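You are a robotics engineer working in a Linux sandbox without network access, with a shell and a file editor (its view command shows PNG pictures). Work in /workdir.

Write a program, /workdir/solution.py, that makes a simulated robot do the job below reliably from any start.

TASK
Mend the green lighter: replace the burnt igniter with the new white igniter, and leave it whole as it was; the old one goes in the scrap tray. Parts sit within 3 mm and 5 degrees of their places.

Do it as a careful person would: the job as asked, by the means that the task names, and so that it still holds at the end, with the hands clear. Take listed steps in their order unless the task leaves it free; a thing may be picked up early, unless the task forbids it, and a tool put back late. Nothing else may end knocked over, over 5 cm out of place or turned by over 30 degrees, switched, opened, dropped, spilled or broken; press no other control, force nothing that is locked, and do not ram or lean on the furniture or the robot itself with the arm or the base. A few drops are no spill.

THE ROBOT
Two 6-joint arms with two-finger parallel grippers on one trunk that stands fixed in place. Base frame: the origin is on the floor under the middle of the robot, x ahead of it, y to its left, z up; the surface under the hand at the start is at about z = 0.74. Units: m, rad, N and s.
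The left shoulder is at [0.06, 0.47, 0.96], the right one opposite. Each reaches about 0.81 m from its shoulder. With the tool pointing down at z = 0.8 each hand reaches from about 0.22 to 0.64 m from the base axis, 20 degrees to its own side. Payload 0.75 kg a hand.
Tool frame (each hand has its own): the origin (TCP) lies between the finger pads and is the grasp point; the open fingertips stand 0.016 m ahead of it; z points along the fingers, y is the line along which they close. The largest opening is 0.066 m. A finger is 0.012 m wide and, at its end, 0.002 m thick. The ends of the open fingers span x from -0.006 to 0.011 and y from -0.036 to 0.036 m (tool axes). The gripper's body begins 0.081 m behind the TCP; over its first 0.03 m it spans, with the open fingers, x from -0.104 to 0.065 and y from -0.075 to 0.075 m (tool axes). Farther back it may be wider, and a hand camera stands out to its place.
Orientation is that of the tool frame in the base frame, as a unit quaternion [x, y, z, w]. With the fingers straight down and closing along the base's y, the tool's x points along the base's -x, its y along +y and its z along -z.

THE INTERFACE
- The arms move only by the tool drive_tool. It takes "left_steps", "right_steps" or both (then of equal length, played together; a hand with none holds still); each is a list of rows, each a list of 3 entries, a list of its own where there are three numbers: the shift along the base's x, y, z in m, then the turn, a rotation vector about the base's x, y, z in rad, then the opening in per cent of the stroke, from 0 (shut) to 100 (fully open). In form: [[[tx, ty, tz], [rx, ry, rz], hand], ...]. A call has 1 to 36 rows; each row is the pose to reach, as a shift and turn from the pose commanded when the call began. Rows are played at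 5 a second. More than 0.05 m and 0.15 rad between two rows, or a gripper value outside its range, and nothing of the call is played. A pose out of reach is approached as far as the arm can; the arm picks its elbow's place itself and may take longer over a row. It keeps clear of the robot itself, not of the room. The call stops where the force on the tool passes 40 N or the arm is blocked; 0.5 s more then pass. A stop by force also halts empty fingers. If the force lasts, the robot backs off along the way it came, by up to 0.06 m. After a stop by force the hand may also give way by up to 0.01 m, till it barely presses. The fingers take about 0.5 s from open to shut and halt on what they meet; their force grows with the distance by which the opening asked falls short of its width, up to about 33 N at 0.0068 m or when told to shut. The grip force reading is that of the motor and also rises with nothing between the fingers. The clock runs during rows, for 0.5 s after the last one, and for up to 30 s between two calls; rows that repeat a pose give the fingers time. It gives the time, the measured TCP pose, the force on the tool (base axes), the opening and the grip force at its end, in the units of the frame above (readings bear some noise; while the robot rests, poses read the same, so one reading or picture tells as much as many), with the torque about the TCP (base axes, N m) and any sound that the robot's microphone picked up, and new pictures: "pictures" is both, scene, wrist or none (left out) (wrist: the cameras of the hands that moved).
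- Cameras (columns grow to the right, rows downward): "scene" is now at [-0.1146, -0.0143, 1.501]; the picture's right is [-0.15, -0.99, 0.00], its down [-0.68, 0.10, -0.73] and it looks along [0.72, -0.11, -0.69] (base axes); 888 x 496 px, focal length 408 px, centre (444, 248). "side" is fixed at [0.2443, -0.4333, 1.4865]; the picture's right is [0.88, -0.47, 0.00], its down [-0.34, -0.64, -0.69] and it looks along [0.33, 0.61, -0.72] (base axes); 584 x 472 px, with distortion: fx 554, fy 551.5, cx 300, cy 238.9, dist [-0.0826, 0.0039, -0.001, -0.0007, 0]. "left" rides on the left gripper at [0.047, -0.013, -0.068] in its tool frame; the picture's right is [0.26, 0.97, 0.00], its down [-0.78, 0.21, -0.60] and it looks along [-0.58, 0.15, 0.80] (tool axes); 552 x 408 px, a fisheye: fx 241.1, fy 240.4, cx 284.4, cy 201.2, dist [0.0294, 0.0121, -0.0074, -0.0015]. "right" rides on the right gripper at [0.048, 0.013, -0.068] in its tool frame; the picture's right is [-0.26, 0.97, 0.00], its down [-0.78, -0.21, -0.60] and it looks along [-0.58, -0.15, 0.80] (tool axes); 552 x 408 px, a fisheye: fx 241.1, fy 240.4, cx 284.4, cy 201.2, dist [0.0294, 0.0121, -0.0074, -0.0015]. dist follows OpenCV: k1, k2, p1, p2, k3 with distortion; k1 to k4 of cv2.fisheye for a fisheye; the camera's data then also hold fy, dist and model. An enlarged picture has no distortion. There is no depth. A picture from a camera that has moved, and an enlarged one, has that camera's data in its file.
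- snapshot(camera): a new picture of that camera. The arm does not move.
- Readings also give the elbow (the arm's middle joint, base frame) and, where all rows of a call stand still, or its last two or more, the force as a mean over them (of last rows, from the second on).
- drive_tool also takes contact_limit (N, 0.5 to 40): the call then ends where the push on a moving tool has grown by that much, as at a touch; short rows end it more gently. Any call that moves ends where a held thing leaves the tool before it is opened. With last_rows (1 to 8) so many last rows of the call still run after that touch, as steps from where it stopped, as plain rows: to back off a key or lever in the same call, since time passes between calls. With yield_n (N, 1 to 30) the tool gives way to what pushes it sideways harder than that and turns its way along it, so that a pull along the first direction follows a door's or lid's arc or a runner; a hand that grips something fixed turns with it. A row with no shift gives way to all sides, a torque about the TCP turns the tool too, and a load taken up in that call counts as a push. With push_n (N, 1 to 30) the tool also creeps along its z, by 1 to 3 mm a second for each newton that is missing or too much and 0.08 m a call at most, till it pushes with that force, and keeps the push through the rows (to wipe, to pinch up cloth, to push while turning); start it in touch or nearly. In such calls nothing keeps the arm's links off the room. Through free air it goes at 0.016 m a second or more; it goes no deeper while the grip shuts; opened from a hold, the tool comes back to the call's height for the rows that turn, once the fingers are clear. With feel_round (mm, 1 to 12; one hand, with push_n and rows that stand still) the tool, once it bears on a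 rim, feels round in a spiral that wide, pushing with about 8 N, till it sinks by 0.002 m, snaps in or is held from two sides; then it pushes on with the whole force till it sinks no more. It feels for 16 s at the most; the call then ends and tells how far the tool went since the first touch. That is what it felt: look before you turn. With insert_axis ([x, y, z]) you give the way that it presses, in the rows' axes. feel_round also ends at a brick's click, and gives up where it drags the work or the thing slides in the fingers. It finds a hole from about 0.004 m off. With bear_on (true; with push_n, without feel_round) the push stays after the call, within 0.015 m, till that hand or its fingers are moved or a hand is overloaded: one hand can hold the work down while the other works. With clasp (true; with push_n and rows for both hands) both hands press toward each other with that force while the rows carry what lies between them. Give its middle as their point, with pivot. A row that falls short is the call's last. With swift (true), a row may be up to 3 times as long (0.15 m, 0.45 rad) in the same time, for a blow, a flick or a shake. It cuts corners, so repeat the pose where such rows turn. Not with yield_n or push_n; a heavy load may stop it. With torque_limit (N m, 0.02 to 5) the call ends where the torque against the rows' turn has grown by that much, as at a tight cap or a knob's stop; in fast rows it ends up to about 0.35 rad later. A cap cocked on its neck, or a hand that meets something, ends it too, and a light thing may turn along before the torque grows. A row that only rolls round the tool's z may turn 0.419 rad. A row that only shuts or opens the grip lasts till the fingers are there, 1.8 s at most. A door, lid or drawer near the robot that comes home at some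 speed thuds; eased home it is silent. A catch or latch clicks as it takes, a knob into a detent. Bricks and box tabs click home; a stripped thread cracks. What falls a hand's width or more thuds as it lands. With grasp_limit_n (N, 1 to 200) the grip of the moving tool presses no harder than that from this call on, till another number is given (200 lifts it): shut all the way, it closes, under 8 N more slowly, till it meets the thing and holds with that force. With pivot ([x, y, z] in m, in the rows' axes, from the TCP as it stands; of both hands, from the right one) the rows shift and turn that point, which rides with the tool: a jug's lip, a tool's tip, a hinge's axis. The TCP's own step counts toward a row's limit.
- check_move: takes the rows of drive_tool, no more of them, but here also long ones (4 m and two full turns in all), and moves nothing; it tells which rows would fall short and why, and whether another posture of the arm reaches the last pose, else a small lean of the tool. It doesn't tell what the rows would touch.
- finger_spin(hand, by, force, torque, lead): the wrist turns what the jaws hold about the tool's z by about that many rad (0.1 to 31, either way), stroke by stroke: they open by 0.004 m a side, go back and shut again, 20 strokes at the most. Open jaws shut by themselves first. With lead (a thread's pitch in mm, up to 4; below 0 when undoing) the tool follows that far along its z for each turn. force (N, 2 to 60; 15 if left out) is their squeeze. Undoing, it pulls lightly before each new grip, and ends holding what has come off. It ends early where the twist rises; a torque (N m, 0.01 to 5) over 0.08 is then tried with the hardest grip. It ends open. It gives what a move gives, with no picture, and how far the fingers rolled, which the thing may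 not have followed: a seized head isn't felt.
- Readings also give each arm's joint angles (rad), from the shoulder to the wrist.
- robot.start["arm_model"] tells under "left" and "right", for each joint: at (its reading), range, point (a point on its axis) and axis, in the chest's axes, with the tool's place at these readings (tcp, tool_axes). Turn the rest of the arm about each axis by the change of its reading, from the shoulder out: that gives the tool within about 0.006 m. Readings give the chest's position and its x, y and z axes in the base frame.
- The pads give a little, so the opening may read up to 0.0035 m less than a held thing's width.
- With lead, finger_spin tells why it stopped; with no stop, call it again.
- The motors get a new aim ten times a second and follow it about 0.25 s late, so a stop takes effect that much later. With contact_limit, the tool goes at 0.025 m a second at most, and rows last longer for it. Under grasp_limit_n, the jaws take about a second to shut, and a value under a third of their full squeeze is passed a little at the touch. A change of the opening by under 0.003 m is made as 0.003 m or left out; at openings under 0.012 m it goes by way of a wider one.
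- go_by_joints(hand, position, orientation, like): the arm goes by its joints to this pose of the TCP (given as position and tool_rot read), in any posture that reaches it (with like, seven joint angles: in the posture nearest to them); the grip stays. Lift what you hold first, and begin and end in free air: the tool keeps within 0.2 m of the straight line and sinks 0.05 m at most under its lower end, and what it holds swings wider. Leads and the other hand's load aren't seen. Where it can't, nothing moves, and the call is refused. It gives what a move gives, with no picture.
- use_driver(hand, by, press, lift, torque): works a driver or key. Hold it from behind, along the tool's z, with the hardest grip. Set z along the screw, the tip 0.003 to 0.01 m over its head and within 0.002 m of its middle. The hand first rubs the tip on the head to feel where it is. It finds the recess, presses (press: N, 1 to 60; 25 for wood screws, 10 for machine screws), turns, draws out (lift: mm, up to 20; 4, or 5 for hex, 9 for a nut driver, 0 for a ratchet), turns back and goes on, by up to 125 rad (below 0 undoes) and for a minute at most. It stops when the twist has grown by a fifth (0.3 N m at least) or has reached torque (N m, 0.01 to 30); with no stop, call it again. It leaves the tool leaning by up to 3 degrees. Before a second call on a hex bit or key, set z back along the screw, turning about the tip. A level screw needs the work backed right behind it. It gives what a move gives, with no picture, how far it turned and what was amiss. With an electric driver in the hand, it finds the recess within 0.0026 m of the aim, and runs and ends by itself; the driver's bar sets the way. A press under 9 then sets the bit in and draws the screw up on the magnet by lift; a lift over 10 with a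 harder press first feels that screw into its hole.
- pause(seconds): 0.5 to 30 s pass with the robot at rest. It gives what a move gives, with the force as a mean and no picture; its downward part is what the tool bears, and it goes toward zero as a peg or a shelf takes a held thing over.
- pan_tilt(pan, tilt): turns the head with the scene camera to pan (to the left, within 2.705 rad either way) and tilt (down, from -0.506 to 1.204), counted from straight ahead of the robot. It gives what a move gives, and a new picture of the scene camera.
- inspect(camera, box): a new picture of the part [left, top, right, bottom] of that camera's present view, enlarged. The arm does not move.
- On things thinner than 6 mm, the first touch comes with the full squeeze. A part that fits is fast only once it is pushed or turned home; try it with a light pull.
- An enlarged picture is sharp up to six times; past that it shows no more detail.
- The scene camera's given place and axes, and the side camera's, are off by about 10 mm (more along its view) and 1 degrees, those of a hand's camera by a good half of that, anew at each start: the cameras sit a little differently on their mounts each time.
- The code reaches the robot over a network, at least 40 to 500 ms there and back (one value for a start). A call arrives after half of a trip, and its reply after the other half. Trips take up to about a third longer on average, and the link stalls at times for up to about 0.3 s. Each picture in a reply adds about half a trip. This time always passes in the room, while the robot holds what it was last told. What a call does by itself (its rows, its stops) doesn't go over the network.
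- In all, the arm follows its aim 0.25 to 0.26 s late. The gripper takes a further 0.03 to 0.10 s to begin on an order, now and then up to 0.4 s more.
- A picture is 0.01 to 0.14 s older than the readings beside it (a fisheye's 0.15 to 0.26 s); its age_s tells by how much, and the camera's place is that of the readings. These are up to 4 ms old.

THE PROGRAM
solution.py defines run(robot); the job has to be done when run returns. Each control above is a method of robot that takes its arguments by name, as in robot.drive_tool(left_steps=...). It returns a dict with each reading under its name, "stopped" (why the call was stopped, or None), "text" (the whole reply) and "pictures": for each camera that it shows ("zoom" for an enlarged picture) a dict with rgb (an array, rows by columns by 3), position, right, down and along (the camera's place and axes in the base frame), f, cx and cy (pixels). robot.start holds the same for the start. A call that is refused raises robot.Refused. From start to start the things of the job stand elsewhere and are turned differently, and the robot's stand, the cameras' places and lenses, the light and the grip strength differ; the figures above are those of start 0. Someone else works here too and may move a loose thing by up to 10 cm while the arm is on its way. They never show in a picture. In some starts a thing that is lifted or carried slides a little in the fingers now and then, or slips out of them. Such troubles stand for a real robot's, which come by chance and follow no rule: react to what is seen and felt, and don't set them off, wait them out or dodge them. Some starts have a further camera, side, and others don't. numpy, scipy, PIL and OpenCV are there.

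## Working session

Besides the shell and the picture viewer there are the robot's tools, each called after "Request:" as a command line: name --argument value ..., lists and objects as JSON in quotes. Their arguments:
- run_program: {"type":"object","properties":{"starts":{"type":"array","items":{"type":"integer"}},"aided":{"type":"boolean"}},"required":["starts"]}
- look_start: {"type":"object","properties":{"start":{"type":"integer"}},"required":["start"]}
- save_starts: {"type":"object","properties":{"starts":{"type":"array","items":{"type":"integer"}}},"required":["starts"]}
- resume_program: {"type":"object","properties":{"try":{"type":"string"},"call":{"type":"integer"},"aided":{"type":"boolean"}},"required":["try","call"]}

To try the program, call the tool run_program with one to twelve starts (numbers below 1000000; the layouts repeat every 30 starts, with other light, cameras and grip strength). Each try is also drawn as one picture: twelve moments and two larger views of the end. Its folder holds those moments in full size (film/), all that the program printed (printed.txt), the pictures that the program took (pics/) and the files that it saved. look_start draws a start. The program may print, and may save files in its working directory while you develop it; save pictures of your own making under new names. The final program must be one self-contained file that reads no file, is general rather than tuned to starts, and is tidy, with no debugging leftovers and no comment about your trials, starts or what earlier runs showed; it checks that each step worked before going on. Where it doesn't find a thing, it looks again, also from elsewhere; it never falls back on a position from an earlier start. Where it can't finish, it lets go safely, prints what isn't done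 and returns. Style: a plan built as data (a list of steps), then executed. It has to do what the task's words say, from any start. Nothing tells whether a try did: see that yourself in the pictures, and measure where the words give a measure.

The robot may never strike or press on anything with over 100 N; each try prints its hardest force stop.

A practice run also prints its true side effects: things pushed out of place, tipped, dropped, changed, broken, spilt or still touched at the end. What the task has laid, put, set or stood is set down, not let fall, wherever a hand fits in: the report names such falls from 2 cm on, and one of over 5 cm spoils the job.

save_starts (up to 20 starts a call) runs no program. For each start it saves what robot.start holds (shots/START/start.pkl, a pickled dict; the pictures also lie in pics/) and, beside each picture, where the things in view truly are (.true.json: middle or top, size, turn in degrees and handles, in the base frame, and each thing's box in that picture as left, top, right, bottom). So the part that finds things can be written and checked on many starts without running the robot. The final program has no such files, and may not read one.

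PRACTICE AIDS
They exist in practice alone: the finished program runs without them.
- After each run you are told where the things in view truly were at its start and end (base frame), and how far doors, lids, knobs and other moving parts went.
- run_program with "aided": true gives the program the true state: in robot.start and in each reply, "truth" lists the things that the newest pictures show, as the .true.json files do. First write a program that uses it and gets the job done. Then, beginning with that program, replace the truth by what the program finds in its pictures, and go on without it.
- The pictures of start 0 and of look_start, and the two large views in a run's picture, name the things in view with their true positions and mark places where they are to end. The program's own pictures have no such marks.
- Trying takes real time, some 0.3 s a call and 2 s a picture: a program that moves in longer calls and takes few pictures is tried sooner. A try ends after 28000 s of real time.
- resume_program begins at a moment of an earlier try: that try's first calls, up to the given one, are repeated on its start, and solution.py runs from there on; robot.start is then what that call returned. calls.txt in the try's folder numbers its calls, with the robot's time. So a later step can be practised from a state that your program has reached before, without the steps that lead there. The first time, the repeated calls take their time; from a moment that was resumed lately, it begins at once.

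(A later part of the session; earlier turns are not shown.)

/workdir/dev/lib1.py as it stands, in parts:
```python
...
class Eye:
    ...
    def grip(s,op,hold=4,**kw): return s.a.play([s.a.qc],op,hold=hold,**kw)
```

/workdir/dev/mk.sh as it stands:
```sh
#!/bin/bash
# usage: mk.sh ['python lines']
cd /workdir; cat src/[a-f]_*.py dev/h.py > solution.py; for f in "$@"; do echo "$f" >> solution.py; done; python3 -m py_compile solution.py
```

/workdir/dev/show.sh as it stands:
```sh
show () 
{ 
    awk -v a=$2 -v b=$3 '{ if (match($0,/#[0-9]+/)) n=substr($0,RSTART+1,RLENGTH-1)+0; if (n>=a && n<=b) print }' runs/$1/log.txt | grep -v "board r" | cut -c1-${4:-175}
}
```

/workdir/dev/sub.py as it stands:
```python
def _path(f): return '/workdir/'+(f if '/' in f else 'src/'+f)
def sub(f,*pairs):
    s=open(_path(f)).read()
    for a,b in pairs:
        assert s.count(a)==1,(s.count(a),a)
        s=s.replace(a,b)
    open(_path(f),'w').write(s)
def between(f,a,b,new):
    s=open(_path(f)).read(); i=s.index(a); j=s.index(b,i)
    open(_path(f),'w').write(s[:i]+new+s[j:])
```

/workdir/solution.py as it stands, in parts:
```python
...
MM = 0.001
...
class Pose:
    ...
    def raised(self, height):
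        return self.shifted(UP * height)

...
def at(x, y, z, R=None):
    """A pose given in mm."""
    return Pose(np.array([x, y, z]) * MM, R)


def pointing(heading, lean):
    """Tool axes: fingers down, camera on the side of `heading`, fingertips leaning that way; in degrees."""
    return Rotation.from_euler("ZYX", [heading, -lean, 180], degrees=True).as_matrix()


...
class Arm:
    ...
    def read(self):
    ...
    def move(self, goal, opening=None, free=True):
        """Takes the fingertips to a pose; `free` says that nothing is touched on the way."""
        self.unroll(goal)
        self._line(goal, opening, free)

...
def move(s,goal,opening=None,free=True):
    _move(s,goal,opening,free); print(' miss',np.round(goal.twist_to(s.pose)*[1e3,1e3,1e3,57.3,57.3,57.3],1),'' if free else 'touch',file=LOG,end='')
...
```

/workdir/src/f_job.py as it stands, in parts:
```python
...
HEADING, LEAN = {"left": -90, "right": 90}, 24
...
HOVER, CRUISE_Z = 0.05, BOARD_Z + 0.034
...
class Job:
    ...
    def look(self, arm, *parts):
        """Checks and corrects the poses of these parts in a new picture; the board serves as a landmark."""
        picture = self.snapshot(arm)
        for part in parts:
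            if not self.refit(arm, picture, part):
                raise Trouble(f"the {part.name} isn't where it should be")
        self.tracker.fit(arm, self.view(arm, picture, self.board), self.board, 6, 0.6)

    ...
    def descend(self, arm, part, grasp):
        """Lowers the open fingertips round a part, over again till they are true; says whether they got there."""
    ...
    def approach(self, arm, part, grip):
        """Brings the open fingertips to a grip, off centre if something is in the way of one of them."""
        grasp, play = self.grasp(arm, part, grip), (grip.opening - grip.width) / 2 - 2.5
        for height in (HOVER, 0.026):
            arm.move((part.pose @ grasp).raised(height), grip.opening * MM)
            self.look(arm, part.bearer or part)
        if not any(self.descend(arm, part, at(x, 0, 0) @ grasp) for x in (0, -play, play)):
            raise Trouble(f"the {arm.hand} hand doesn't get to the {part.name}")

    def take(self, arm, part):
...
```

```bash
cd /workdir; cat > /tmp/e.py <<'EOF'
exec(open('/workdir/dev/sub.py').read())
sub('src/f_job.py',
('''        grasp, play = self.grasp(arm, part, grip), (grip.opening - grip.width) / 2 - 2.5
        for height in (HOVER, 0.026):
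            arm.move((part.pose @ grasp).raised(height), grip.opening * MM)
            self.look(arm, part.bearer or part)
        if not any(self.descend(arm, part, at(x, 0, 0) @ grasp) for x in (0, -play, play)):
''','''        for height in (HOVER, 0.026):
            arm.move((part.pose @ self.grasp(arm, part, grip)).raised(height), grip.opening * MM)
            self.look(arm, part.bearer or part)
        grasp, play = self.grasp(arm, part, grip), (grip.opening - grip.width) / 2 - 2.5
        if not any(self.descend(arm, part, grasp @ at(0, y, 0)) for y in (0, -arm.side * play, arm.side * play)):
'''))
EOF
python3 /tmp/e.py; tail -22 runs/098_start121/solution.py | cut -c1-200; python3 - <<'EOF'
import glob
for f in sorted(glob.glob('/workdir/src/[a-f]_*.py')): exec(open(f).read())
for h in ('left','right'): print(h, np.round(pointing(HEADING[h],24),2).T)
EOF
```

```text
            if not t: break
            print('  trouble',t[:80]); log('!!!',t)
            for _ in range(3):
                if not attempt(job.regroup): break
        else: print('GAVE UP at call',NC[0]); raise SystemExit
        a=job.lighter.pose@part.seat; b={'new':at(485,285,0),'burnt':job.tray.pose}.get(name) or job.free_place(part); s=rng.uniform(0,1)
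        goal=job.cruising(part,Pose.flat(*(a.p+(b.p-a.p)*s)[:2],0,a.yaw)).shifted(rng.normal(0,0.004,3))
        t=attempt(job.carry,arm,goal); w=arm.width
        attempt(lambda:(arm.play([arm.command],min(STROKE,w+0.008),rest=2),arm.play([arm.command],0.0,rest=4)))
        attempt(job.regroup); attempt(job.snapshot,arm); attempt(lambda:job.link.call('snapshot',camera='scene')); t=TRUTH[key]
        print('drop %.2f call %d'%(s,NC[0]),np.round(np.array(t['centre'])*1e3).astype(int),'y%.0f t%.0f'%(t['yaw'],t['tilt'])); save(job,'state%d.pkl'%(50+i))
LAST=7
_aside=Job.put_aside; _scrap=Job.scrap; _fitp=Job.fit
def wrap(orig,n):
    def f(s,hand,name,*a):
        if name!='trigger' and not hasattr(s,'d'+name):
            setattr(s,'d'+name,True); print(name)
            try: drops(s,hand,name,n)
            except SystemExit: return
        orig(s,hand,name,*a)
    return f
for k,n in ((4,3),(6,4),(7,4)): PLAN[k]=(PLAN[k][0],wrap(PLAN[k][1],n),*PLAN[k][2:])
left [[ 0.   -0.91  0.41]
 [-1.   -0.    0.  ]
 [-0.   -0.41 -0.91]]
right [[ 0.    0.91  0.41]
 [ 1.   -0.    0.  ]
 [ 0.    0.41 -0.91]]
```

```bash
cd /workdir; cat > /tmp/e.py <<'EOF'
exec(open('/workdir/dev/sub.py').read())
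sub('src/f_job.py',
('''        grasp, play = self.grasp(arm, part, grip), (grip.opening - grip.width) / 2 - 2.5
''','''        grasp, play = self.grasp(arm, part, grip), arm.side * ((grip.opening - grip.width) / 2 - 2.5)
'''),('(0, -arm.side * play, arm.side * play)','(0, play, -play)'))
EOF
python3 /tmp/e.py; tail -11 runs/098_start121/solution.py > dev/drop7.txt; bash dev/mk.sh "$(cat dev/drop7.txt)"; head -1 dev/drop7.txt; awk 'length>120' src/*.py
```

```text
LAST=7
```

Request:
run_program --starts '[150,151,152,153,154,155]' --aided true

```text
start 150: the program ran to its end; ended at 568 s after 479 calls; force stops 1, the hardest at 40 N; side effects: gl shell was pushed out of place; picture: runs/111_start150/film.png
truly, at the start (base frame, m): white igniter middle [0.485, 0.284, 0.757], turned -90.0 degrees; red trigger middle [0.575, 0.171, 0.764], turned -90.0 degrees; green case cover middle [0.572, 0.202, 0.771], turned -90.0 degrees; nose collar middle [0.565, 0.116, 0.764], turned 88.0 degrees; scrap tray top [0.485, -0.135, 0.755], turned -90.0 degrees; scrap tray middle [0.485, -0.135, 0.762], turned -90.0 degrees; gas lighter board middle [0.555, 0.12, 0.745], turned -90.0 degrees; green lighter middle [0.572, 0.146, 0.76], turned -90.0 degrees
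truly, at the end (base frame, m): gas tank middle [0.275, 0.021, 0.752], turned -94.0 degrees; white igniter middle [0.285, -0.024, 0.755], turned -94.0 degrees; red trigger middle [0.381, -0.219, 0.747], turned -89.0 degrees; green case cover middle [0.375, 0.173, 0.746], turned -89.0 degrees; nose collar middle [0.26, -0.166, 0.752], turned 176.0 degrees; burnt igniter middle [0.348, -0.045, 0.746], turned -63.0 degrees; scrap tray top [0.485, -0.14, 0.755], turned -91.0 degrees; green lighter middle [0.274, -0.087, 0.749], turned -94.0 degrees; scrap tray middle [0.485, -0.14, 0.762], turned -91.0 degrees; gas lighter board middle [0.555, 0.12, 0.745], turned -90.0 degrees
cover
drop 0.52 call 131 [375 117 759] y-89 t17
drop 0.23 call 158 [363 64 762] y-93 t7
drop 0.74 call 181 [371 158 757] y-87 t13
burnt
drop 0.11 call 274 [377 -33 759] y-101 t89
  trouble the right hand can't reach there
  trouble the burnt igniter is out of reach
  toppled [297 -33 759] y-103 t89
  trouble the burnt igniter isn't where it should be
  toppled [297 -33 759] y-103 t89
  trouble a move was stopped: stopped in row 27 (right hand): the force on the tool passed
  toppled [297 -33 759] y-103 t89
  trouble the burnt igniter is out of reach
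GAVE UP at call 350
new
drop 0.77 call 374 [448 217 757] y-95 t0
drop 0.86 call 397 [465 249 757] y-93 t0
drop 0.81 call 420 [454 232 757] y-93 t0
drop 0.78 call 443 [449 223 757] y-88 t0
0@0 1@12 2@38 f20 3@91 f6 4@122 5@225 6@251 7@350 8@479 cpu 48

start 151: the program ran to its end; ended at 928 s after 725 calls; force stops 1, the hardest at 40 N; side effects: gl shell was pushed out of place; picture: runs/111_start151/film.png
truly, at the start (base frame, m): white igniter middle [0.485, 0.284, 0.757], turned -90.0 degrees; red trigger middle [0.575, 0.171, 0.764], turned -90.0 degrees; green case cover middle [0.572, 0.202, 0.771], turned -90.0 degrees; nose collar middle [0.565, 0.116, 0.764], turned 88.0 degrees; scrap tray top [0.485, -0.135, 0.755], turned -90.0 degrees; scrap tray middle [0.485, -0.135, 0.762], turned -90.0 degrees; gas lighter board middle [0.555, 0.12, 0.745], turned -90.0 degrees; green lighter middle [0.572, 0.146, 0.76], turned -90.0 degrees
truly, at the end (base frame, m): gas tank middle [0.353, -0.021, 0.752], turned -93.0 degrees; white igniter middle [0.363, -0.066, 0.755], turned -94.0 degrees; red trigger middle [0.37, -0.277, 0.747], turned -90.0 degrees; green case cover middle [0.367, 0.142, 0.746], turned -90.0 degrees; nose collar middle [0.344, -0.208, 0.752], turned 3.0 degrees; burnt igniter middle [0.479, -0.127, 0.761], turned -85.0 degrees; scrap tray top [0.474, -0.129, 0.755], turned -87.0 degrees; green lighter middle [0.354, -0.129, 0.749], turned -93.0 degrees; scrap tray middle [0.474, -0.129, 0.762], turned -87.0 degrees; gas lighter board middle [0.556, 0.12, 0.745], turned -90.0 degrees
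cover
drop 0.88 call 132 [376 175 757] y-87 t8
drop 0.79 call 178 [367 119 758] y-88 t11
drop 0.25 call 221 [358 -9 760] y-93 t9
burnt
drop 0.22 call 301 [402 -82 746] y-58 t180
drop 0.48 call 332 [413 -70 746] y-76 t0
drop 0.58 call 367 [408 -117 746] y-108 t90
  trouble the right hand can't reach there
  toppled [408 -117 746] y-108 t90
  trouble the right hand can't reach there
  toppled [408 -117 746] y-108 t90
  trouble the right hand can't reach there
  toppled [408 -117 746] y-108 t90
drop 0.56 call 443 [449 -111 761] y-56 t0
new
drop 0.35 call 510 [413 62 746] y-109 t90
  trouble a move was stopped: stopped in row 2 (left hand): the force on the tool passed i
  toppled [414 63 746] y-101 t90
drop 0.01 call 578 [367 -65 759] y-93 t90
drop 0.15 call 613 [444 -20 757] y-133 t0
  trouble the left hand can't reach there
  toppled [443 -19 757] y-133 t0
drop 0.26 call 665 [384 43 746] y-158 t180
TROUBLE 7 call 680 the new igniter isn't where it should be
  toppled [384 43 746] y-158 t180
0@0 1@12 2@46 f8 3@87 f6 4@122 5@252 6@278 7@484 8@725 cpu 56

start 152: the program ran to its end; ended at 950 s after 864 calls; force stops 5, the hardest at 51 N; side effects: gl shell was pushed out of place; picture: runs/111_start152/film.png
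truly, at the start (base frame, m): white igniter middle [0.485, 0.285, 0.757], turned -90.0 degrees; red trigger middle [0.574, 0.172, 0.764], turned -90.0 degrees; green case cover middle [0.572, 0.202, 0.771], turned -90.0 degrees; nose collar middle [0.565, 0.116, 0.764], turned 88.0 degrees; scrap tray top [0.485, -0.135, 0.755], turned -90.0 degrees; scrap tray middle [0.485, -0.135, 0.762], turned -90.0 degrees; gas lighter board middle [0.555, 0.12, 0.745], turned -90.0 degrees; green lighter middle [0.572, 0.146, 0.76], turned -90.0 degrees
truly, at the end (base frame, m): gas tank middle [0.374, 0.11, 0.752], turned -90.0 degrees; white igniter middle [0.373, 0.16, 0.755], turned -88.0 degrees; red trigger middle [0.389, -0.237, 0.747], turned -102.0 degrees; green case cover middle [0.308, 0.041, 0.746], turned -96.0 degrees; nose collar middle [0.368, -0.204, 0.752], turned 174.0 degrees; burnt igniter middle [0.385, 0.065, 0.755], turned -90.0 degrees; scrap tray top [0.463, -0.157, 0.755], turned -93.0 degrees; scrap tray middle [0.463, -0.157, 0.762], turned -93.0 degrees; green lighter middle [0.379, 0.002, 0.749], turned -90.0 degrees; gas lighter board middle [0.555, 0.12, 0.745], turned -90.0 degrees
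cover
drop 0.43 call 131 [370 98 759] y-91 t8
drop 0.09 call 158 [343 45 758] y-100 t29
  trouble a move was stopped: stopped in row 3 (left hand): the held thing left the tool; 
  trouble the cover isn't where it should be
  trouble the cover isn't where it should be
  trouble the cover isn't where it should be
  trouble the cover isn't where it should be
GAVE UP at call 231
burnt
drop 1.00 call 286 [488 -131 761] y-106 t0
drop 0.08 call 310 [394 -3 759] y-110 t1
  trouble the burnt igniter isn't where it should be
  trouble the burnt igniter is out of reach
  toppled [394 -3 759] y-110 t1
  trouble the burnt igniter isn't where it should be
  toppled [394 -3 759] y-110 t1
  trouble the burnt igniter is out of reach
  toppled [394 -3 759] y-110 t1
  trouble the burnt igniter is out of reach
GAVE UP at call 356
new
drop 0.29 call 381 [391 113 746] y-136 t90
drop 0.42 call 423 [371 123 746] y-75 t90
  trouble the new igniter isn't where it should be
  toppled [371 123 746] y-75 t90
  trouble the new igniter isn't where it should be
  toppled [371 123 746] y-75 t90
drop 0.53 call 484 [459 127 757] y-105 t0
drop 0.92 call 508 [473 261 757] y-112 t0
TROUBLE 7 call 539 the lighter isn't where it should be
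TROUBLE 7 call 590 the new igniter isn't where it should be
TROUBLE 7 call 659 the new igniter isn't where it should be
TROUBLE 7 call 704 a move was stopped: stopped in row 2 (left hand): the force on the tool passed its limit at 40 N (the readings are from after the stop); the commanded pose is n
TROUBLE 7 call 824 a move was stopped: stopped in row 2 (left hand): the force on the tool passed its limit at 40 N (the readings are from after the stop); the commanded pose is n
  regroup: a move was stopped: stopped in row 2 (left hand): the force on the tool passed its limit at 40 N (th
  regroup: a move was stopped: stopped in row 2 (left hand): the force on the tool passed its limit at 41 N (th
  regroup: a move was stopped: stopped in row 1 (left hand): the force on the tool passed its limit at 51 N (th
TROUBLE 7 call 852 the new igniter isn't where it should be
TROUBLE 7 call 859 the new igniter isn't where it should be
TROUBLE 7 call 863 the new igniter isn't where it should be
NOT DONE 7
0@0 1@12 2@42 f12 3@87 f10 4@122 5@231 6@262 7@356 cpu 83

start 153: the program ran to its end; ended at 677 s after 564 calls; force stops 0; side effects: gl shell was pushed out of place; picture: runs/111_start153/film.png
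truly, at the start (base frame, m): white igniter middle [0.485, 0.284, 0.757], turned -90.0 degrees; green case cover middle [0.572, 0.202, 0.771], turned -90.0 degrees; nose collar middle [0.565, 0.116, 0.764], turned 88.0 degrees; scrap tray top [0.485, -0.135, 0.755], turned -90.0 degrees; scrap tray middle [0.485, -0.135, 0.762], turned -90.0 degrees; gas lighter board middle [0.555, 0.12, 0.745], turned -90.0 degrees; green lighter middle [0.572, 0.146, 0.76], turned -90.0 degrees
truly, at the end (base frame, m): gas tank middle [0.35, 0.028, 0.752], turned -95.0 degrees; white igniter middle [0.358, -0.017, 0.755], turned -94.0 degrees; red trigger middle [0.363, -0.219, 0.747], turned -91.0 degrees; green case cover middle [0.363, 0.161, 0.746], turned -91.0 degrees; nose collar middle [0.332, -0.16, 0.752], turned -5.0 degrees; burnt igniter middle [0.479, -0.122, 0.761], turned -84.0 degrees; scrap tray top [0.48, -0.123, 0.755], turned -84.0 degrees; green lighter middle [0.347, -0.081, 0.749], turned -95.0 degrees; scrap tray middle [0.48, -0.123, 0.762], turned -84.0 degrees; gas lighter board middle [0.555, 0.12, 0.745], turned -90.0 degrees
cover
drop 0.89 call 130 [378 182 757] y-90 t7
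drop 0.45 call 173 [355 51 759] y-94 t9
drop 0.40 call 196 [354 41 760] y-95 t8
burnt
drop 0.54 call 273 [390 -83 746] y-104 t90
drop 0.20 call 296 [399 -28 746] y-109 t180
  trouble the burnt igniter is out of reach
  toppled [399 -28 746] y-109 t180
drop 0.52 call 333 [394 -71 746] y-82 t0
drop 0.64 call 356 [433 -88 757] y-92 t90
TROUBLE 6 call 374 the right hand doesn't get to the burnt igniter
  toppled [408 -92 746] y-80 t180
new
drop 0.99 call 443 [476 283 757] y-94 t0
drop 0.88 call 470 [458 249 757] y-95 t0
drop 0.44 call 494 [413 130 746] y-91 t0
drop 0.92 call 522 [468 260 757] y-101 t0
0@0 1@12 2@42 f12 3@87 f8 4@120 5@223 6@249 7@419 8@564 cpu 39

start 154: the program ran to its end; ended at 773 s after 584 calls; force stops 1, the hardest at 40 N; side effects: gl shell was pushed out of place; picture: runs/111_start154/film.png
truly, at the start (base frame, m): white igniter middle [0.485, 0.284, 0.757], turned -90.0 degrees; red trigger middle [0.575, 0.171, 0.764], turned -90.0 degrees; green case cover middle [0.572, 0.202, 0.771], turned -90.0 degrees; nose collar middle [0.565, 0.116, 0.764], turned 88.0 degrees; scrap tray top [0.485, -0.135, 0.755], turned -90.0 degrees; green lighter middle [0.572, 0.146, 0.76], turned -90.0 degrees; gas lighter board middle [0.555, 0.12, 0.745], turned -90.0 degrees; scrap tray middle [0.485, -0.135, 0.762], turned -90.0 degrees
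truly, at the end (base frame, m): gas tank middle [0.366, 0.065, 0.752], turned -102.0 degrees; white igniter middle [0.369, 0.019, 0.755], turned -102.0 degrees; red trigger middle [0.372, -0.224, 0.747], turned -90.0 degrees; green case cover middle [0.362, 0.188, 0.746], turned -108.0 degrees; nose collar middle [0.313, -0.158, 0.752], turned -12.0 degrees; burnt igniter middle [0.491, -0.135, 0.761], turned -90.0 degrees; scrap tray top [0.487, -0.135, 0.755], turned -90.0 degrees; green lighter middle [0.349, -0.042, 0.749], turned -103.0 degrees; scrap tray middle [0.487, -0.135, 0.762], turned -90.0 degrees; gas lighter board middle [0.555, 0.12, 0.745], turned -90.0 degrees
cover
drop 0.10 call 140 [363 35 762] y-94 t11
drop 0.21 call 163 [344 47 758] y-109 t29
drop 0.06 call 221 [416 23 763] y-94 t12
burnt
drop 0.98 call 302 [494 -132 761] y-94 t0
drop 0.78 call 329 [506 -124 761] y-149 t90
drop 0.39 call 355 [433 -40 757] y-99 t90
drop 0.00 call 397 [338 17 752] y-92 t12
new
drop 0.01 call 465 [344 29 753] y-104 t132
drop 0.62 call 491 [440 184 757] y-110 t90
drop 0.74 call 518 [432 213 757] y-99 t90
drop 0.23 call 542 [417 90 754] y-41 t155
0@0 1@12 2@38 f18 3@93 f14 4@131 5@246 6@274 7@427 8@584 cpu 45

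start 155: the program ran to its end; ended at 654 s after 586 calls; force stops 1, the hardest at 40 N; side effects: gl shell was pushed out of place; picture: runs/111_start155/film.png
truly, at the start (base frame, m): white igniter middle [0.485, 0.285, 0.757], turned -90.0 degrees; red trigger middle [0.574, 0.172, 0.764], turned -90.0 degrees; green case cover middle [0.572, 0.202, 0.771], turned -90.0 degrees; nose collar middle [0.565, 0.116, 0.764], turned 88.0 degrees; scrap tray top [0.485, -0.135, 0.755], turned -90.0 degrees; scrap tray middle [0.485, -0.135, 0.762], turned -90.0 degrees; gas lighter board middle [0.555, 0.12, 0.745], turned -90.0 degrees; green lighter middle [0.572, 0.146, 0.76], turned -90.0 degrees
truly, at the end (base frame, m): gas tank middle [0.28, 0.072, 0.752], turned -96.0 degrees; white igniter middle [0.264, 0.025, 0.755], turned -91.0 degrees; red trigger middle [0.371, -0.23, 0.747], turned -90.0 degrees; green case cover middle [0.371, 0.199, 0.746], turned -90.0 degrees; nose collar middle [0.253, -0.154, 0.752], turned 174.0 degrees; burnt igniter middle [0.477, -0.135, 0.761], turned -90.0 degrees; scrap tray top [0.478, -0.137, 0.755], turned -90.0 degrees; green lighter middle [0.275, -0.036, 0.749], turned -96.0 degrees; scrap tray middle [0.478, -0.137, 0.762], turned -90.0 degrees; gas lighter board middle [0.555, 0.12, 0.745], turned -90.0 degrees
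cover
drop 0.10 call 143 [360 32 761] y-92 t5
drop 0.16 call 178 [361 53 763] y-94 t5
drop 0.42 call 201 [374 95 759] y-89 t21
TROUBLE 4 call 220 the cover isn't between the jaws
burnt
drop 0.32 call 300 [414 -30 746] y-72 t90
drop 0.25 call 335 [407 -12 746] y-127 t90
  trouble the burnt igniter isn't where it should be
drop 0.89 call 405 [460 -128 761] y-97 t90
drop 0.21 call 441 [365 -4 746] y-131 t90
new
drop 0.01 call 532 [264 25 755] y-91 t148
  trouble the left hand can't reach there
  trouble the new igniter isn't where it should be
  trouble the left hand doesn't get to the new igniter
  trouble the left hand can't reach there
  trouble the left hand can't reach there
GAVE UP at call 586
0@0 1@12 2@47 f20 3@100 f4 4@134 5@250 6@277 7@497 8@586 cpu 52
```

```bash
cd /workdir; . dev/show.sh; f(){ show $1 $2 $3 190 | sed 's/ d\[.*tipd\[[^]]*\]//; s/ e\[[^]]*\]//' | grep -v " NO " | grep -v TRUTH; }; echo 150; f 111_start150 274 300; echo 151; f 111_start151 367 385; echo 152; f 111_start152 310 325; echo 153;  f 111_start153 296 302
```

```text
150
  #275 t310 R n3 tip[373.8 -65.1 838.7] F[8 8 -4] w65.8  miss [0.7 2.2 2.6 0.8 -0.1 0.5] 
    seek burnt igniter 0.59 [374.3 -34.2 740.0][0.0 0.0 -13.4]
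    fit[127] #276 R burnt igniter r24 ok 0.85 n74 chi4 [374.3 -35.1 752.9][4.8 -19.2 -14.1]
  #277 t312 R n2 tip[351.0 -60.2 843.2] F[9 8 -3] w65.8  miss [1.3 -0.6 0.7 0.2 0.1 0.0] 
    seek lighter 0.94 [345.5 -88.8 740.0][0.0 0.0 -3.7]
    fit[129] #278 R lighter r4 ok 0.90 n165 chi0 [346.4 -88.7 740.0][0.0 0.0 -3.5]
  #279 t314 R n5 tip[337.8 -134.0 801.5] F[9 8 -4] w24.8  miss [0.8 -1.7 4.5 -0.5 -0.4 -0.6] 
    fit[130] #280 R lighter r4 ok 0.95 n82 chi1 [346.6 -89.1 740.0][0.0 0.0 -3.8]
  #281 t316 R n3 tip[336.6 -137.2 770.6] F[2 2 3] w24.8  miss [0.1 -4.6 -2.4 -0.5 -0.2 -0.2] 
    fit[132] #282 R lighter r4 ok 0.98 n59 chi1 [346.2 -88.4 740.0][0.0 0.0 -3.9]
  #283 t317 R n2 tip[336.1 -133.0 759.1] F[-5 -6 5] w24.8  miss [-0.4 -1.1 -0.9 -0.6 -0.2 -0.3] 
  #284 t318 R n2 tip[338.6 -131.8 751.8] F[-4 -3 4] w24.8  miss [2.1 0.1 0.8 0.0 -0.6 -0.5] 
  #285 t319 R n2 tip[337.3 -131.6 747.5] F[-4 -3 5] w24.8  miss [0.9 0.3 0.5 0.1 -0.3 -0.1] 
    fit[134] #286 R lighter r4 ok 0.98 n49 chi0 [346.3 -88.0 740.0][0.0 0.0 -3.5]
  #287 t321 R n5 tip[338.0 -131.7 747.1] F[-4 -4 5] w9.8 
  #288 t322 R n3 tip[296.6 -131.0 748.7] F[6 5 -7] w9.8  miss [3.4 -2.2 1.6 -0.8 -0.4 -0.6] touch
  #289 t324 R n5 tip[295.1 -131.7 748.6] F[5 5 -7] w24.8 
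  #290 t325 R n2 tip[295.3 -134.1 760.8] F[3 3 -6] w24.8  miss [0.2 -2.4 0.2 -0.9 -0.2 -0.1] touch
  #291 t326 R n3 tip[295.5 -129.0 796.0] F[0 2 -6] w24.8  miss [0.4 2.7 3.0 -0.0 -0.1 0.3] 
  #292 t328 R n6 tip[368.1 -58.2 844.6] F[-8 -7 1] w65.5  miss [-5.3 7.2 -4.4 2.2 1.3 1.8] 
    seek burnt igniter 0.64 [334.4 -2.8 740.0][0.0 0.0 169.3]
    seek burnt igniter 0.72 [323.8 24.5 751.0][-0.0 -0.0 -180.0]
  #294 t332 R n4 tip[354.8 -87.8 907.9] F[8 8 -2] w65.5  miss [-0.7 2.3 1.8 0.4 0.1 0.7] 
    seek burnt igniter 0.68 [335.7 -2.5 740.0][0.0 0.0 169.3]
    seek burnt igniter 0.69 [293.9 -64.0 751.0][-0.0 -0.0 -180.0]
  #296 t336 R n5 tip[304.5 -31.4 903.8] F[-6 -9 -1] w65.5  miss [-1.0 -1.4 -2.3 -0.7 0.7 0.3] 
    seek burnt igniter 0.65 [332.4 -33.6 740.0][0.0 0.0 -8.1]
    fit[155] #297 R burnt igniter r4 ok 0.86 n75 chi2 [331.6 -34.1 743.7][1.2 3.0 -13.5]
  #298 t339 R n6 tip[333.0 -40.2 801.6] F[0 2 4] w22.4  miss [1.1 -5.9 -0.1 -1.2 -0.3 -0.9] 
    fit[157] #299 R burnt igniter r11 ok 0.87 n76 chi18 [335.2 -35.2 755.2][1.4 -27.7 -16.5]
  #300 t345 R n27 tip[318.9 -32.2 805.3] F[8 12 -2] w22.4 
!!! the right hand can't reach there
151
  #368 t465 R n3 tip[439.9 -130.8 846.8] F[6 6 -4] w66.0  miss [-0.4 4.6 -0.3 0.6 0.0 0.3] 
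    seek burnt igniter 0.91 [409.8 -121.3 740.0][0.0 0.0 -18.8]
    fit[176] #369 R burnt igniter r4 ok 1.00 n87 chi0 [409.5 -120.5 738.9][1.0 0.3 -19.2]
  #370 t470 R n5 tip[409.5 -124.8 798.4] F[2 -1 4] w22.4  miss [-0.0 -4.2 1.5 -1.2 -0.1 -0.1] 
    fit[177] #371 R burnt igniter r4 ok 0.85 n74 chi1 [409.5 -120.4 739.2][2.8 -2.9 -19.6]
  #372 t472 R n3 tip[411.1 -124.1 772.0] F[2 1 3] w22.4  miss [1.3 -3.8 -1.6 -0.8 0.1 -0.8] 
    fit[179] #373 R burnt igniter r4 ok 0.70 n61 chi4 [411.6 -120.3 739.8][3.1 -8.1 -18.2]
  #374 t473 R n2 tip[412.6 -125.9 759.8] F[1 0 3] w22.4  miss [1.9 -5.5 -1.0 -1.2 -0.5 -0.9] 
  #375 t474 R n2 tip[412.5 -121.6 750.7] F[-7 -4 5] w22.4  miss [1.8 -1.2 -1.1 -0.2 -0.6 -0.1] touch
  #376 t475 R n2 tip[413.2 -121.3 748.3] F[-4 -2 4] w22.4  miss [2.4 -0.9 0.5 -0.0 -0.7 -0.1] touch
    fit[181] #377 R burnt igniter r4 ok 0.78 n65 chi1 [411.9 -120.3 739.2][1.5 -10.9 -20.2]
!!! the right hand can't reach there
  #378 t478 R n5 tip[411.0 -119.8 748.3] F[-5 -2 4] w34.2 
  #379 t479 R n2 tip[413.7 -121.1 759.9] F[5 4 -7] w34.5  miss [2.7 -1.3 -0.4 -0.1 -0.5 -0.3] touch
  #380 t480 R n3 tip[410.4 -115.6 794.1] F[-1 -1 -6] w34.5  miss [-0.6 4.2 1.1 1.0 -0.3 0.8] 
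### topple burnt igniter
  #381 t482 R n5 tip[428.7 -111.6 802.4] F[-8 -5 1] w10.5  miss [-3.4 13.2 5.9 4.7 -0.1 1.7] touch
  #382 t484 R n3 tip[432.8 -110.3 769.4] F[2 0 3] w10.5  miss [0.8 14.5 7.9 4.6 -0.8 1.0] touch
  #383 t485 R n3 tip[404.2 -105.8 767.3] F[6 4 -6] w10.5  miss [-0.9 9.3 5.8 3.7 -0.3 0.8] touch
  #384 t486 R n3 tip[403.0 -103.3 803.8] F[0 0 -6] w10.5  miss [-2.1 11.9 7.3 4.0 -0.2 1.2] touch
152
  #311 t332 R n5 tip[393.7 -32.3 838.5] F[0 1 -5] w65.7  miss [1.3 2.2 2.4 0.8 -0.3 0.4] 
    seek burnt igniter 0.53 [418.2 59.3 740.0][0.0 0.0 2.7]
    seek burnt igniter 0.67 [367.5 28.3 751.0][0.0 0.0 -18.8]
  #313 t335 R n5 tip[373.5 -58.9 908.8] F[8 8 -4] w65.7  miss [1.1 0.5 2.7 0.4 -0.3 0.1] 
    seek burnt igniter 0.60 [297.6 -43.0 740.0][0.0 0.0 -13.4]
    seek burnt igniter 0.65 [401.8 23.9 751.0][0.0 0.0 163.9]
    fit[175] #314 R burnt igniter r4 ok 0.77 n67 chi3 [402.8 25.4 749.6][-3.5 -12.4 160.4]
  #315 t344 R n27 tip[399.2 21.9 802.6] F[-3 -6 3] w21.7  miss [-3.1 -2.4 -4.9 -1.1 1.8 -0.1] 
!!! the burnt igniter isn't where it should be
  #317 t350 R n27 tip[400.8 -16.7 845.4] F[6 7 -4] w66.0  miss [0.1 -1.4 0.6 -0.0 -1.8 -0.2] 
    seek burnt igniter 0.58 [416.7 102.5 740.0][-0.0 -0.0 -180.0]
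    seek burnt igniter 0.69 [392.6 -6.1 751.0][0.0 0.0 -18.8]
  #319 t354 R n4 tip[382.7 -40.7 907.9] F[9 10 -3] w66.0  miss [1.6 -1.2 1.8 0.2 -0.1 -0.3] 
    seek burnt igniter 0.63 [309.8 -32.1 740.0][0.0 0.0 163.9]
    seek burnt igniter 0.67 [401.8 23.1 751.0][0.0 0.0 163.9]
  #321 t357 R n5 tip[329.7 21.1 903.1] F[-6 -9 1] w66.0  miss [-1.4 0.7 -3.0 -0.5 0.3 -0.3] 
    seek burnt igniter 0.56 [420.5 98.4 740.0][0.0 0.0 169.3]
    seek burnt igniter 0.61 [416.5 66.4 751.0][0.0 0.0 169.3]
  #323 t362 R n7 tip[362.2 -107.4 952.3] F[8 7 -1] w66.0  miss [1.1 2.2 6.2 0.7 -0.6 0.1] 
    seek burnt igniter 0.69 [525.3 -109.6 751.0][0.0 0.0 2.7]
    fit[210] #324 R burnt igniter r24 ok 0.84 n73 chi18 [524.3 -118.7 749.4][0.5 74.9 1.0]
!!! the burnt igniter is out of reach
### topple burnt igniter
  #325 t367 R n11 tip[548.0 -117.8 801.1] F[-14 -7 2] w10.2  miss [-4.0 -2.6 -6.4 -0.1 0.8 0.2] touch
153
  #297 t373 R n3 tip[393.1 -65.8 838.4] F[9 9 -3] w66.0  miss [0.7 1.5 2.3 -0.0 0.2 0.0] 
    seek burnt igniter 0.85 [408.3 -29.3 740.0][0.0 0.0 -18.8]
    fit[134] #298 R burnt igniter r4 ok 0.89 n77 chi2 [408.8 -30.1 741.6][-0.9 -10.5 -20.0]
  #299 t376 R n5 tip[404.7 -34.2 795.6] F[-4 -7 4] w22.2  miss [-2.8 -4.5 -3.9 -1.7 0.8 -0.1] 
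    fit[137] #300 R burnt igniter r24 ok 0.89 n77 chi31 [413.1 -10.9 727.2][84.0 -13.5 -14.3]
!!! the burnt igniter is out of reach
### topple burnt igniter
  #301 t379 R n5 tip[395.5 -11.0 798.3] F[-8 -9 2] w10.2  miss [4.8 1.2 1.8 1.3 -1.4 -0.8] touch
  #302 t380 R n3 tip[398.7 -10.2 765.6] F[0 -1 4] w10.2  miss [7.9 2.0 4.1 1.3 -1.8 -1.0] touch
```

```bash
cd /workdir; . dev/show.sh; f(){ show $1 $2 $3 330 | sed 's/ d\[.*tipd\[[^]]*\]//; s/ e\[[^]]*\]//' | cut -c1-${4:-150}; }; f 111_start152 158 200 | grep -v "r4 NO\|r11 NO"
```

```text
  #159 t171 L n5 tip[362.1 82.9 842.9] F[9 -7 -2] w65.7  miss [0.1 0.8 2.9 0.2 0.1 0.1] 
    seek cover 0.83 [335.8 -5.0 727.0][0.0 0.0 -10.0]
    fit[68] #160 L cover r11 ok 0.97 n178 chi9 [339.7 -9.7 733.9][1.2 -20.7 -11.2]
  #161 t175 L n12 tip[331.9 334.4 907.1] F[8 -2 -3] w65.7  miss [1.9 -5.6 7.1 -0.7 -2.0 -0.3] 
  #162 t178 R n13 tip[363.4 -20.4 824.4] F[-7 -8 1] w66.0  miss [-1.8 -8.4 -18.1 -2.2 0.9 0.5] 
    seek lighter 0.70 [364.8 -45.0 740.0][0.0 0.0 -3.7]
    fit[71] #163 R lighter r11 ok 0.69 n112 chi1 [364.9 -41.1 740.0][0.0 -0.0 -2.4]
  #164 t180 R n4 tip[359.1 -88.3 797.6] F[7 8 -4] w25.1  miss [2.8 -3.5 0.6 -0.7 -0.3 -0.7] 
    fit[72] #165 R lighter r4 ok 0.82 n67 chi1 [365.7 -42.1 740.0][0.0 0.0 -2.6]
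  #166 t181 R n3 tip[356.7 -88.7 774.9] F[1 0 4] w25.1  miss [0.4 -2.9 1.9 0.2 -0.2 -0.5] 
    fit[74] #167 R lighter r4 ok 0.80 n53 chi1 [364.6 -41.8 740.0][-0.0 0.0 -2.6]
  #168 t182 R n2 tip[355.6 -88.5 757.6] F[-4 -5 5] w25.1  miss [-0.4 -3.1 -2.3 -0.5 -0.0 -0.2] 
  #169 t184 R n2 tip[355.9 -87.1 749.5] F[-5 -5 4] w25.1  miss [-0.2 -1.6 -1.5 -0.4 0.0 -0.2] 
  #170 t184 R n2 tip[356.2 -85.1 746.7] F[-3 -4 4] w25.1  miss [0.1 0.3 -0.2 0.1 -0.2 -0.3] 
    fit[76] #171 R lighter r4 ok 0.80 n40 chi0 [364.9 -41.2 740.0][0.0 0.0 -2.2]
  #172 t186 R n5 tip[356.3 -83.9 746.5] F[-3 -4 5] w9.6 
  #173 t188 R n3 tip[398.1 -83.2 744.3] F[-7 -5 5] w13.3  miss [-3.2 1.6 -2.2 0.2 0.2 0.8] touch
  #174 t189 R n5 tip[400.9 -83.4 744.1] F[-5 -5 4] w25.1 
  #175 t190 R n2 tip[401.1 -82.3 751.3] F[5 5 -6] w25.1  miss [0.2 1.1 -4.7 0.2 -0.1 0.2] touch
  #176 t192 R n3 tip[401.0 -80.2 790.6] F[0 0 -6] w25.1  miss [0.1 3.2 -2.4 0.8 -0.0 0.6] 
  #177 t194 R n12 tip[336.1 -291.2 913.2] F[8 4 -3] w25.1  miss [6.1 8.8 13.2 2.0 -1.8 0.2] 
  #178 t198 L n12 tip[342.6 96.0 835.1] F[-8 7 0] w65.7  miss [-1.1 7.5 -13.7 1.7 1.1 0.0] 
    seek cover 0.93 [330.0 -13.4 727.0][0.0 0.0 -17.5]
    fit[79] #179 L cover r4 ok 0.73 n134 chi1 [330.8 -13.5 726.6][2.4 2.5 -16.4]
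  #180 t200 L n5 tip[338.8 7.0 792.2] F[-8 9 1] w65.7  miss [-0.6 0.8 -3.6 -0.4 0.2 -0.3] 
    fit[80] #181 L cover r4 ok 0.84 n154 chi9 [333.1 -10.5 725.6][2.1 -3.2 -17.5]
  #182 t201 L n3 tip[339.6 9.5 771.6] F[9 -10 -4] w65.7  miss [-0.2 0.5 0.8 0.3 -0.0 0.1] 
    fit[82] #183 L cover r4 ok 0.80 n148 chi3 [333.9 -11.0 727.3][2.1 -5.3 -17.1]
  #184 t202 L n2 tip[340.3 10.0 759.6] F[3 -3 4] w65.7  miss [-0.1 0.8 -0.6 0.1 0.0 0.3] 
  #185 t203 L n2 tip[340.1 9.6 750.8] F[-8 10 4] w65.7  miss [-0.3 0.3 -0.4 0.2 -0.1 0.2] touch
  #186 t204 L n2 tip[341.2 10.0 747.6] F[-6 8 3] w65.7  miss [0.7 0.8 0.4 0.2 -0.0 0.0] touch
    fit[85] #187 L cover r11 ok 0.62 n114 chi1 [334.5 -11.2 729.8][1.3 -6.3 -16.9]
  #188 t206 L n2 tip[340.3 9.4 763.1] F[9 -9 -5] w65.7  miss [-0.1 0.2 0.1 0.1 -0.1 -0.2] 
  #189 t206 L n2 tip[339.1 11.4 753.5] F[0 0 3] w65.7  miss [-1.3 2.2 -0.5 0.3 0.2 0.3] touch
  #190 t208 L n2 tip[340.9 10.7 750.6] F[-7 9 3] w65.7  miss [0.5 1.5 0.6 0.3 0.1 0.5] touch
    fit[88] #191 L cover r11 ok 0.63 n116 chi0 [334.5 -11.1 731.1][1.2 -6.9 -17.0]
  #192 t209 L n5 tip[342.9 8.7 751.8] F[-3 2 1] w10.5 stopped in row 3 (left hand): the held thing left the tool; the commanded pose is now the measur
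!!! a move was stopped: stopped in row 3 (left hand): the held thing left the tool; the commanded pose is now the measured one
  #193 t211 L n5 tip[343.2 9.0 751.9] F[-2 2 0] w22.3 
  #194 t212 L n2 tip[343.9 2.9 771.1] F[4 -4 -6] w22.3  miss [0.7 -6.1 7.2 -1.8 -0.3 -0.3] touch
  #195 t213 L n2 tip[343.6 2.3 801.8] F[-2 2 -5] w22.3  miss [0.4 -6.7 8.8 -2.1 -0.3 -0.2] 
  #196 t214 L n5 tip[355.8 85.8 849.9] F[6 -8 -4] w66.0  miss [5.4 0.5 3.6 -0.3 -0.4 0.4] 
    seek cover 0.87 [292.8 -10.2 727.0][0.0 0.0 -20.0]
    fit[91] #197 L cover r4 ok 0.72 n132 chi1 [291.5 -11.3 728.6][1.5 0.5 -21.4]
  #198 t217 L n6 tip[301.5 8.5 794.1] F[-7 9 2] w66.0  miss [0.3 0.5 -3.5 0.2 0.4 -0.1] 
    fit[94] #199 L cover r24 ok 0.60 n111 chi1 [290.4 -20.1 728.7][3.0 -2.9 -22.2]
  #200 t218 L n2 tip[299.3 -3.0 777.3] F[-2 3 4] w66.0  miss [0.1 -1.7 2.7 -0.5 -0.2 -0.0] 
```

```bash
cd /workdir; python3 dev/ov.py 111_start152 3 1.2 68f 79f 85f 91f 94f 97f
```

```text
(no output)
```

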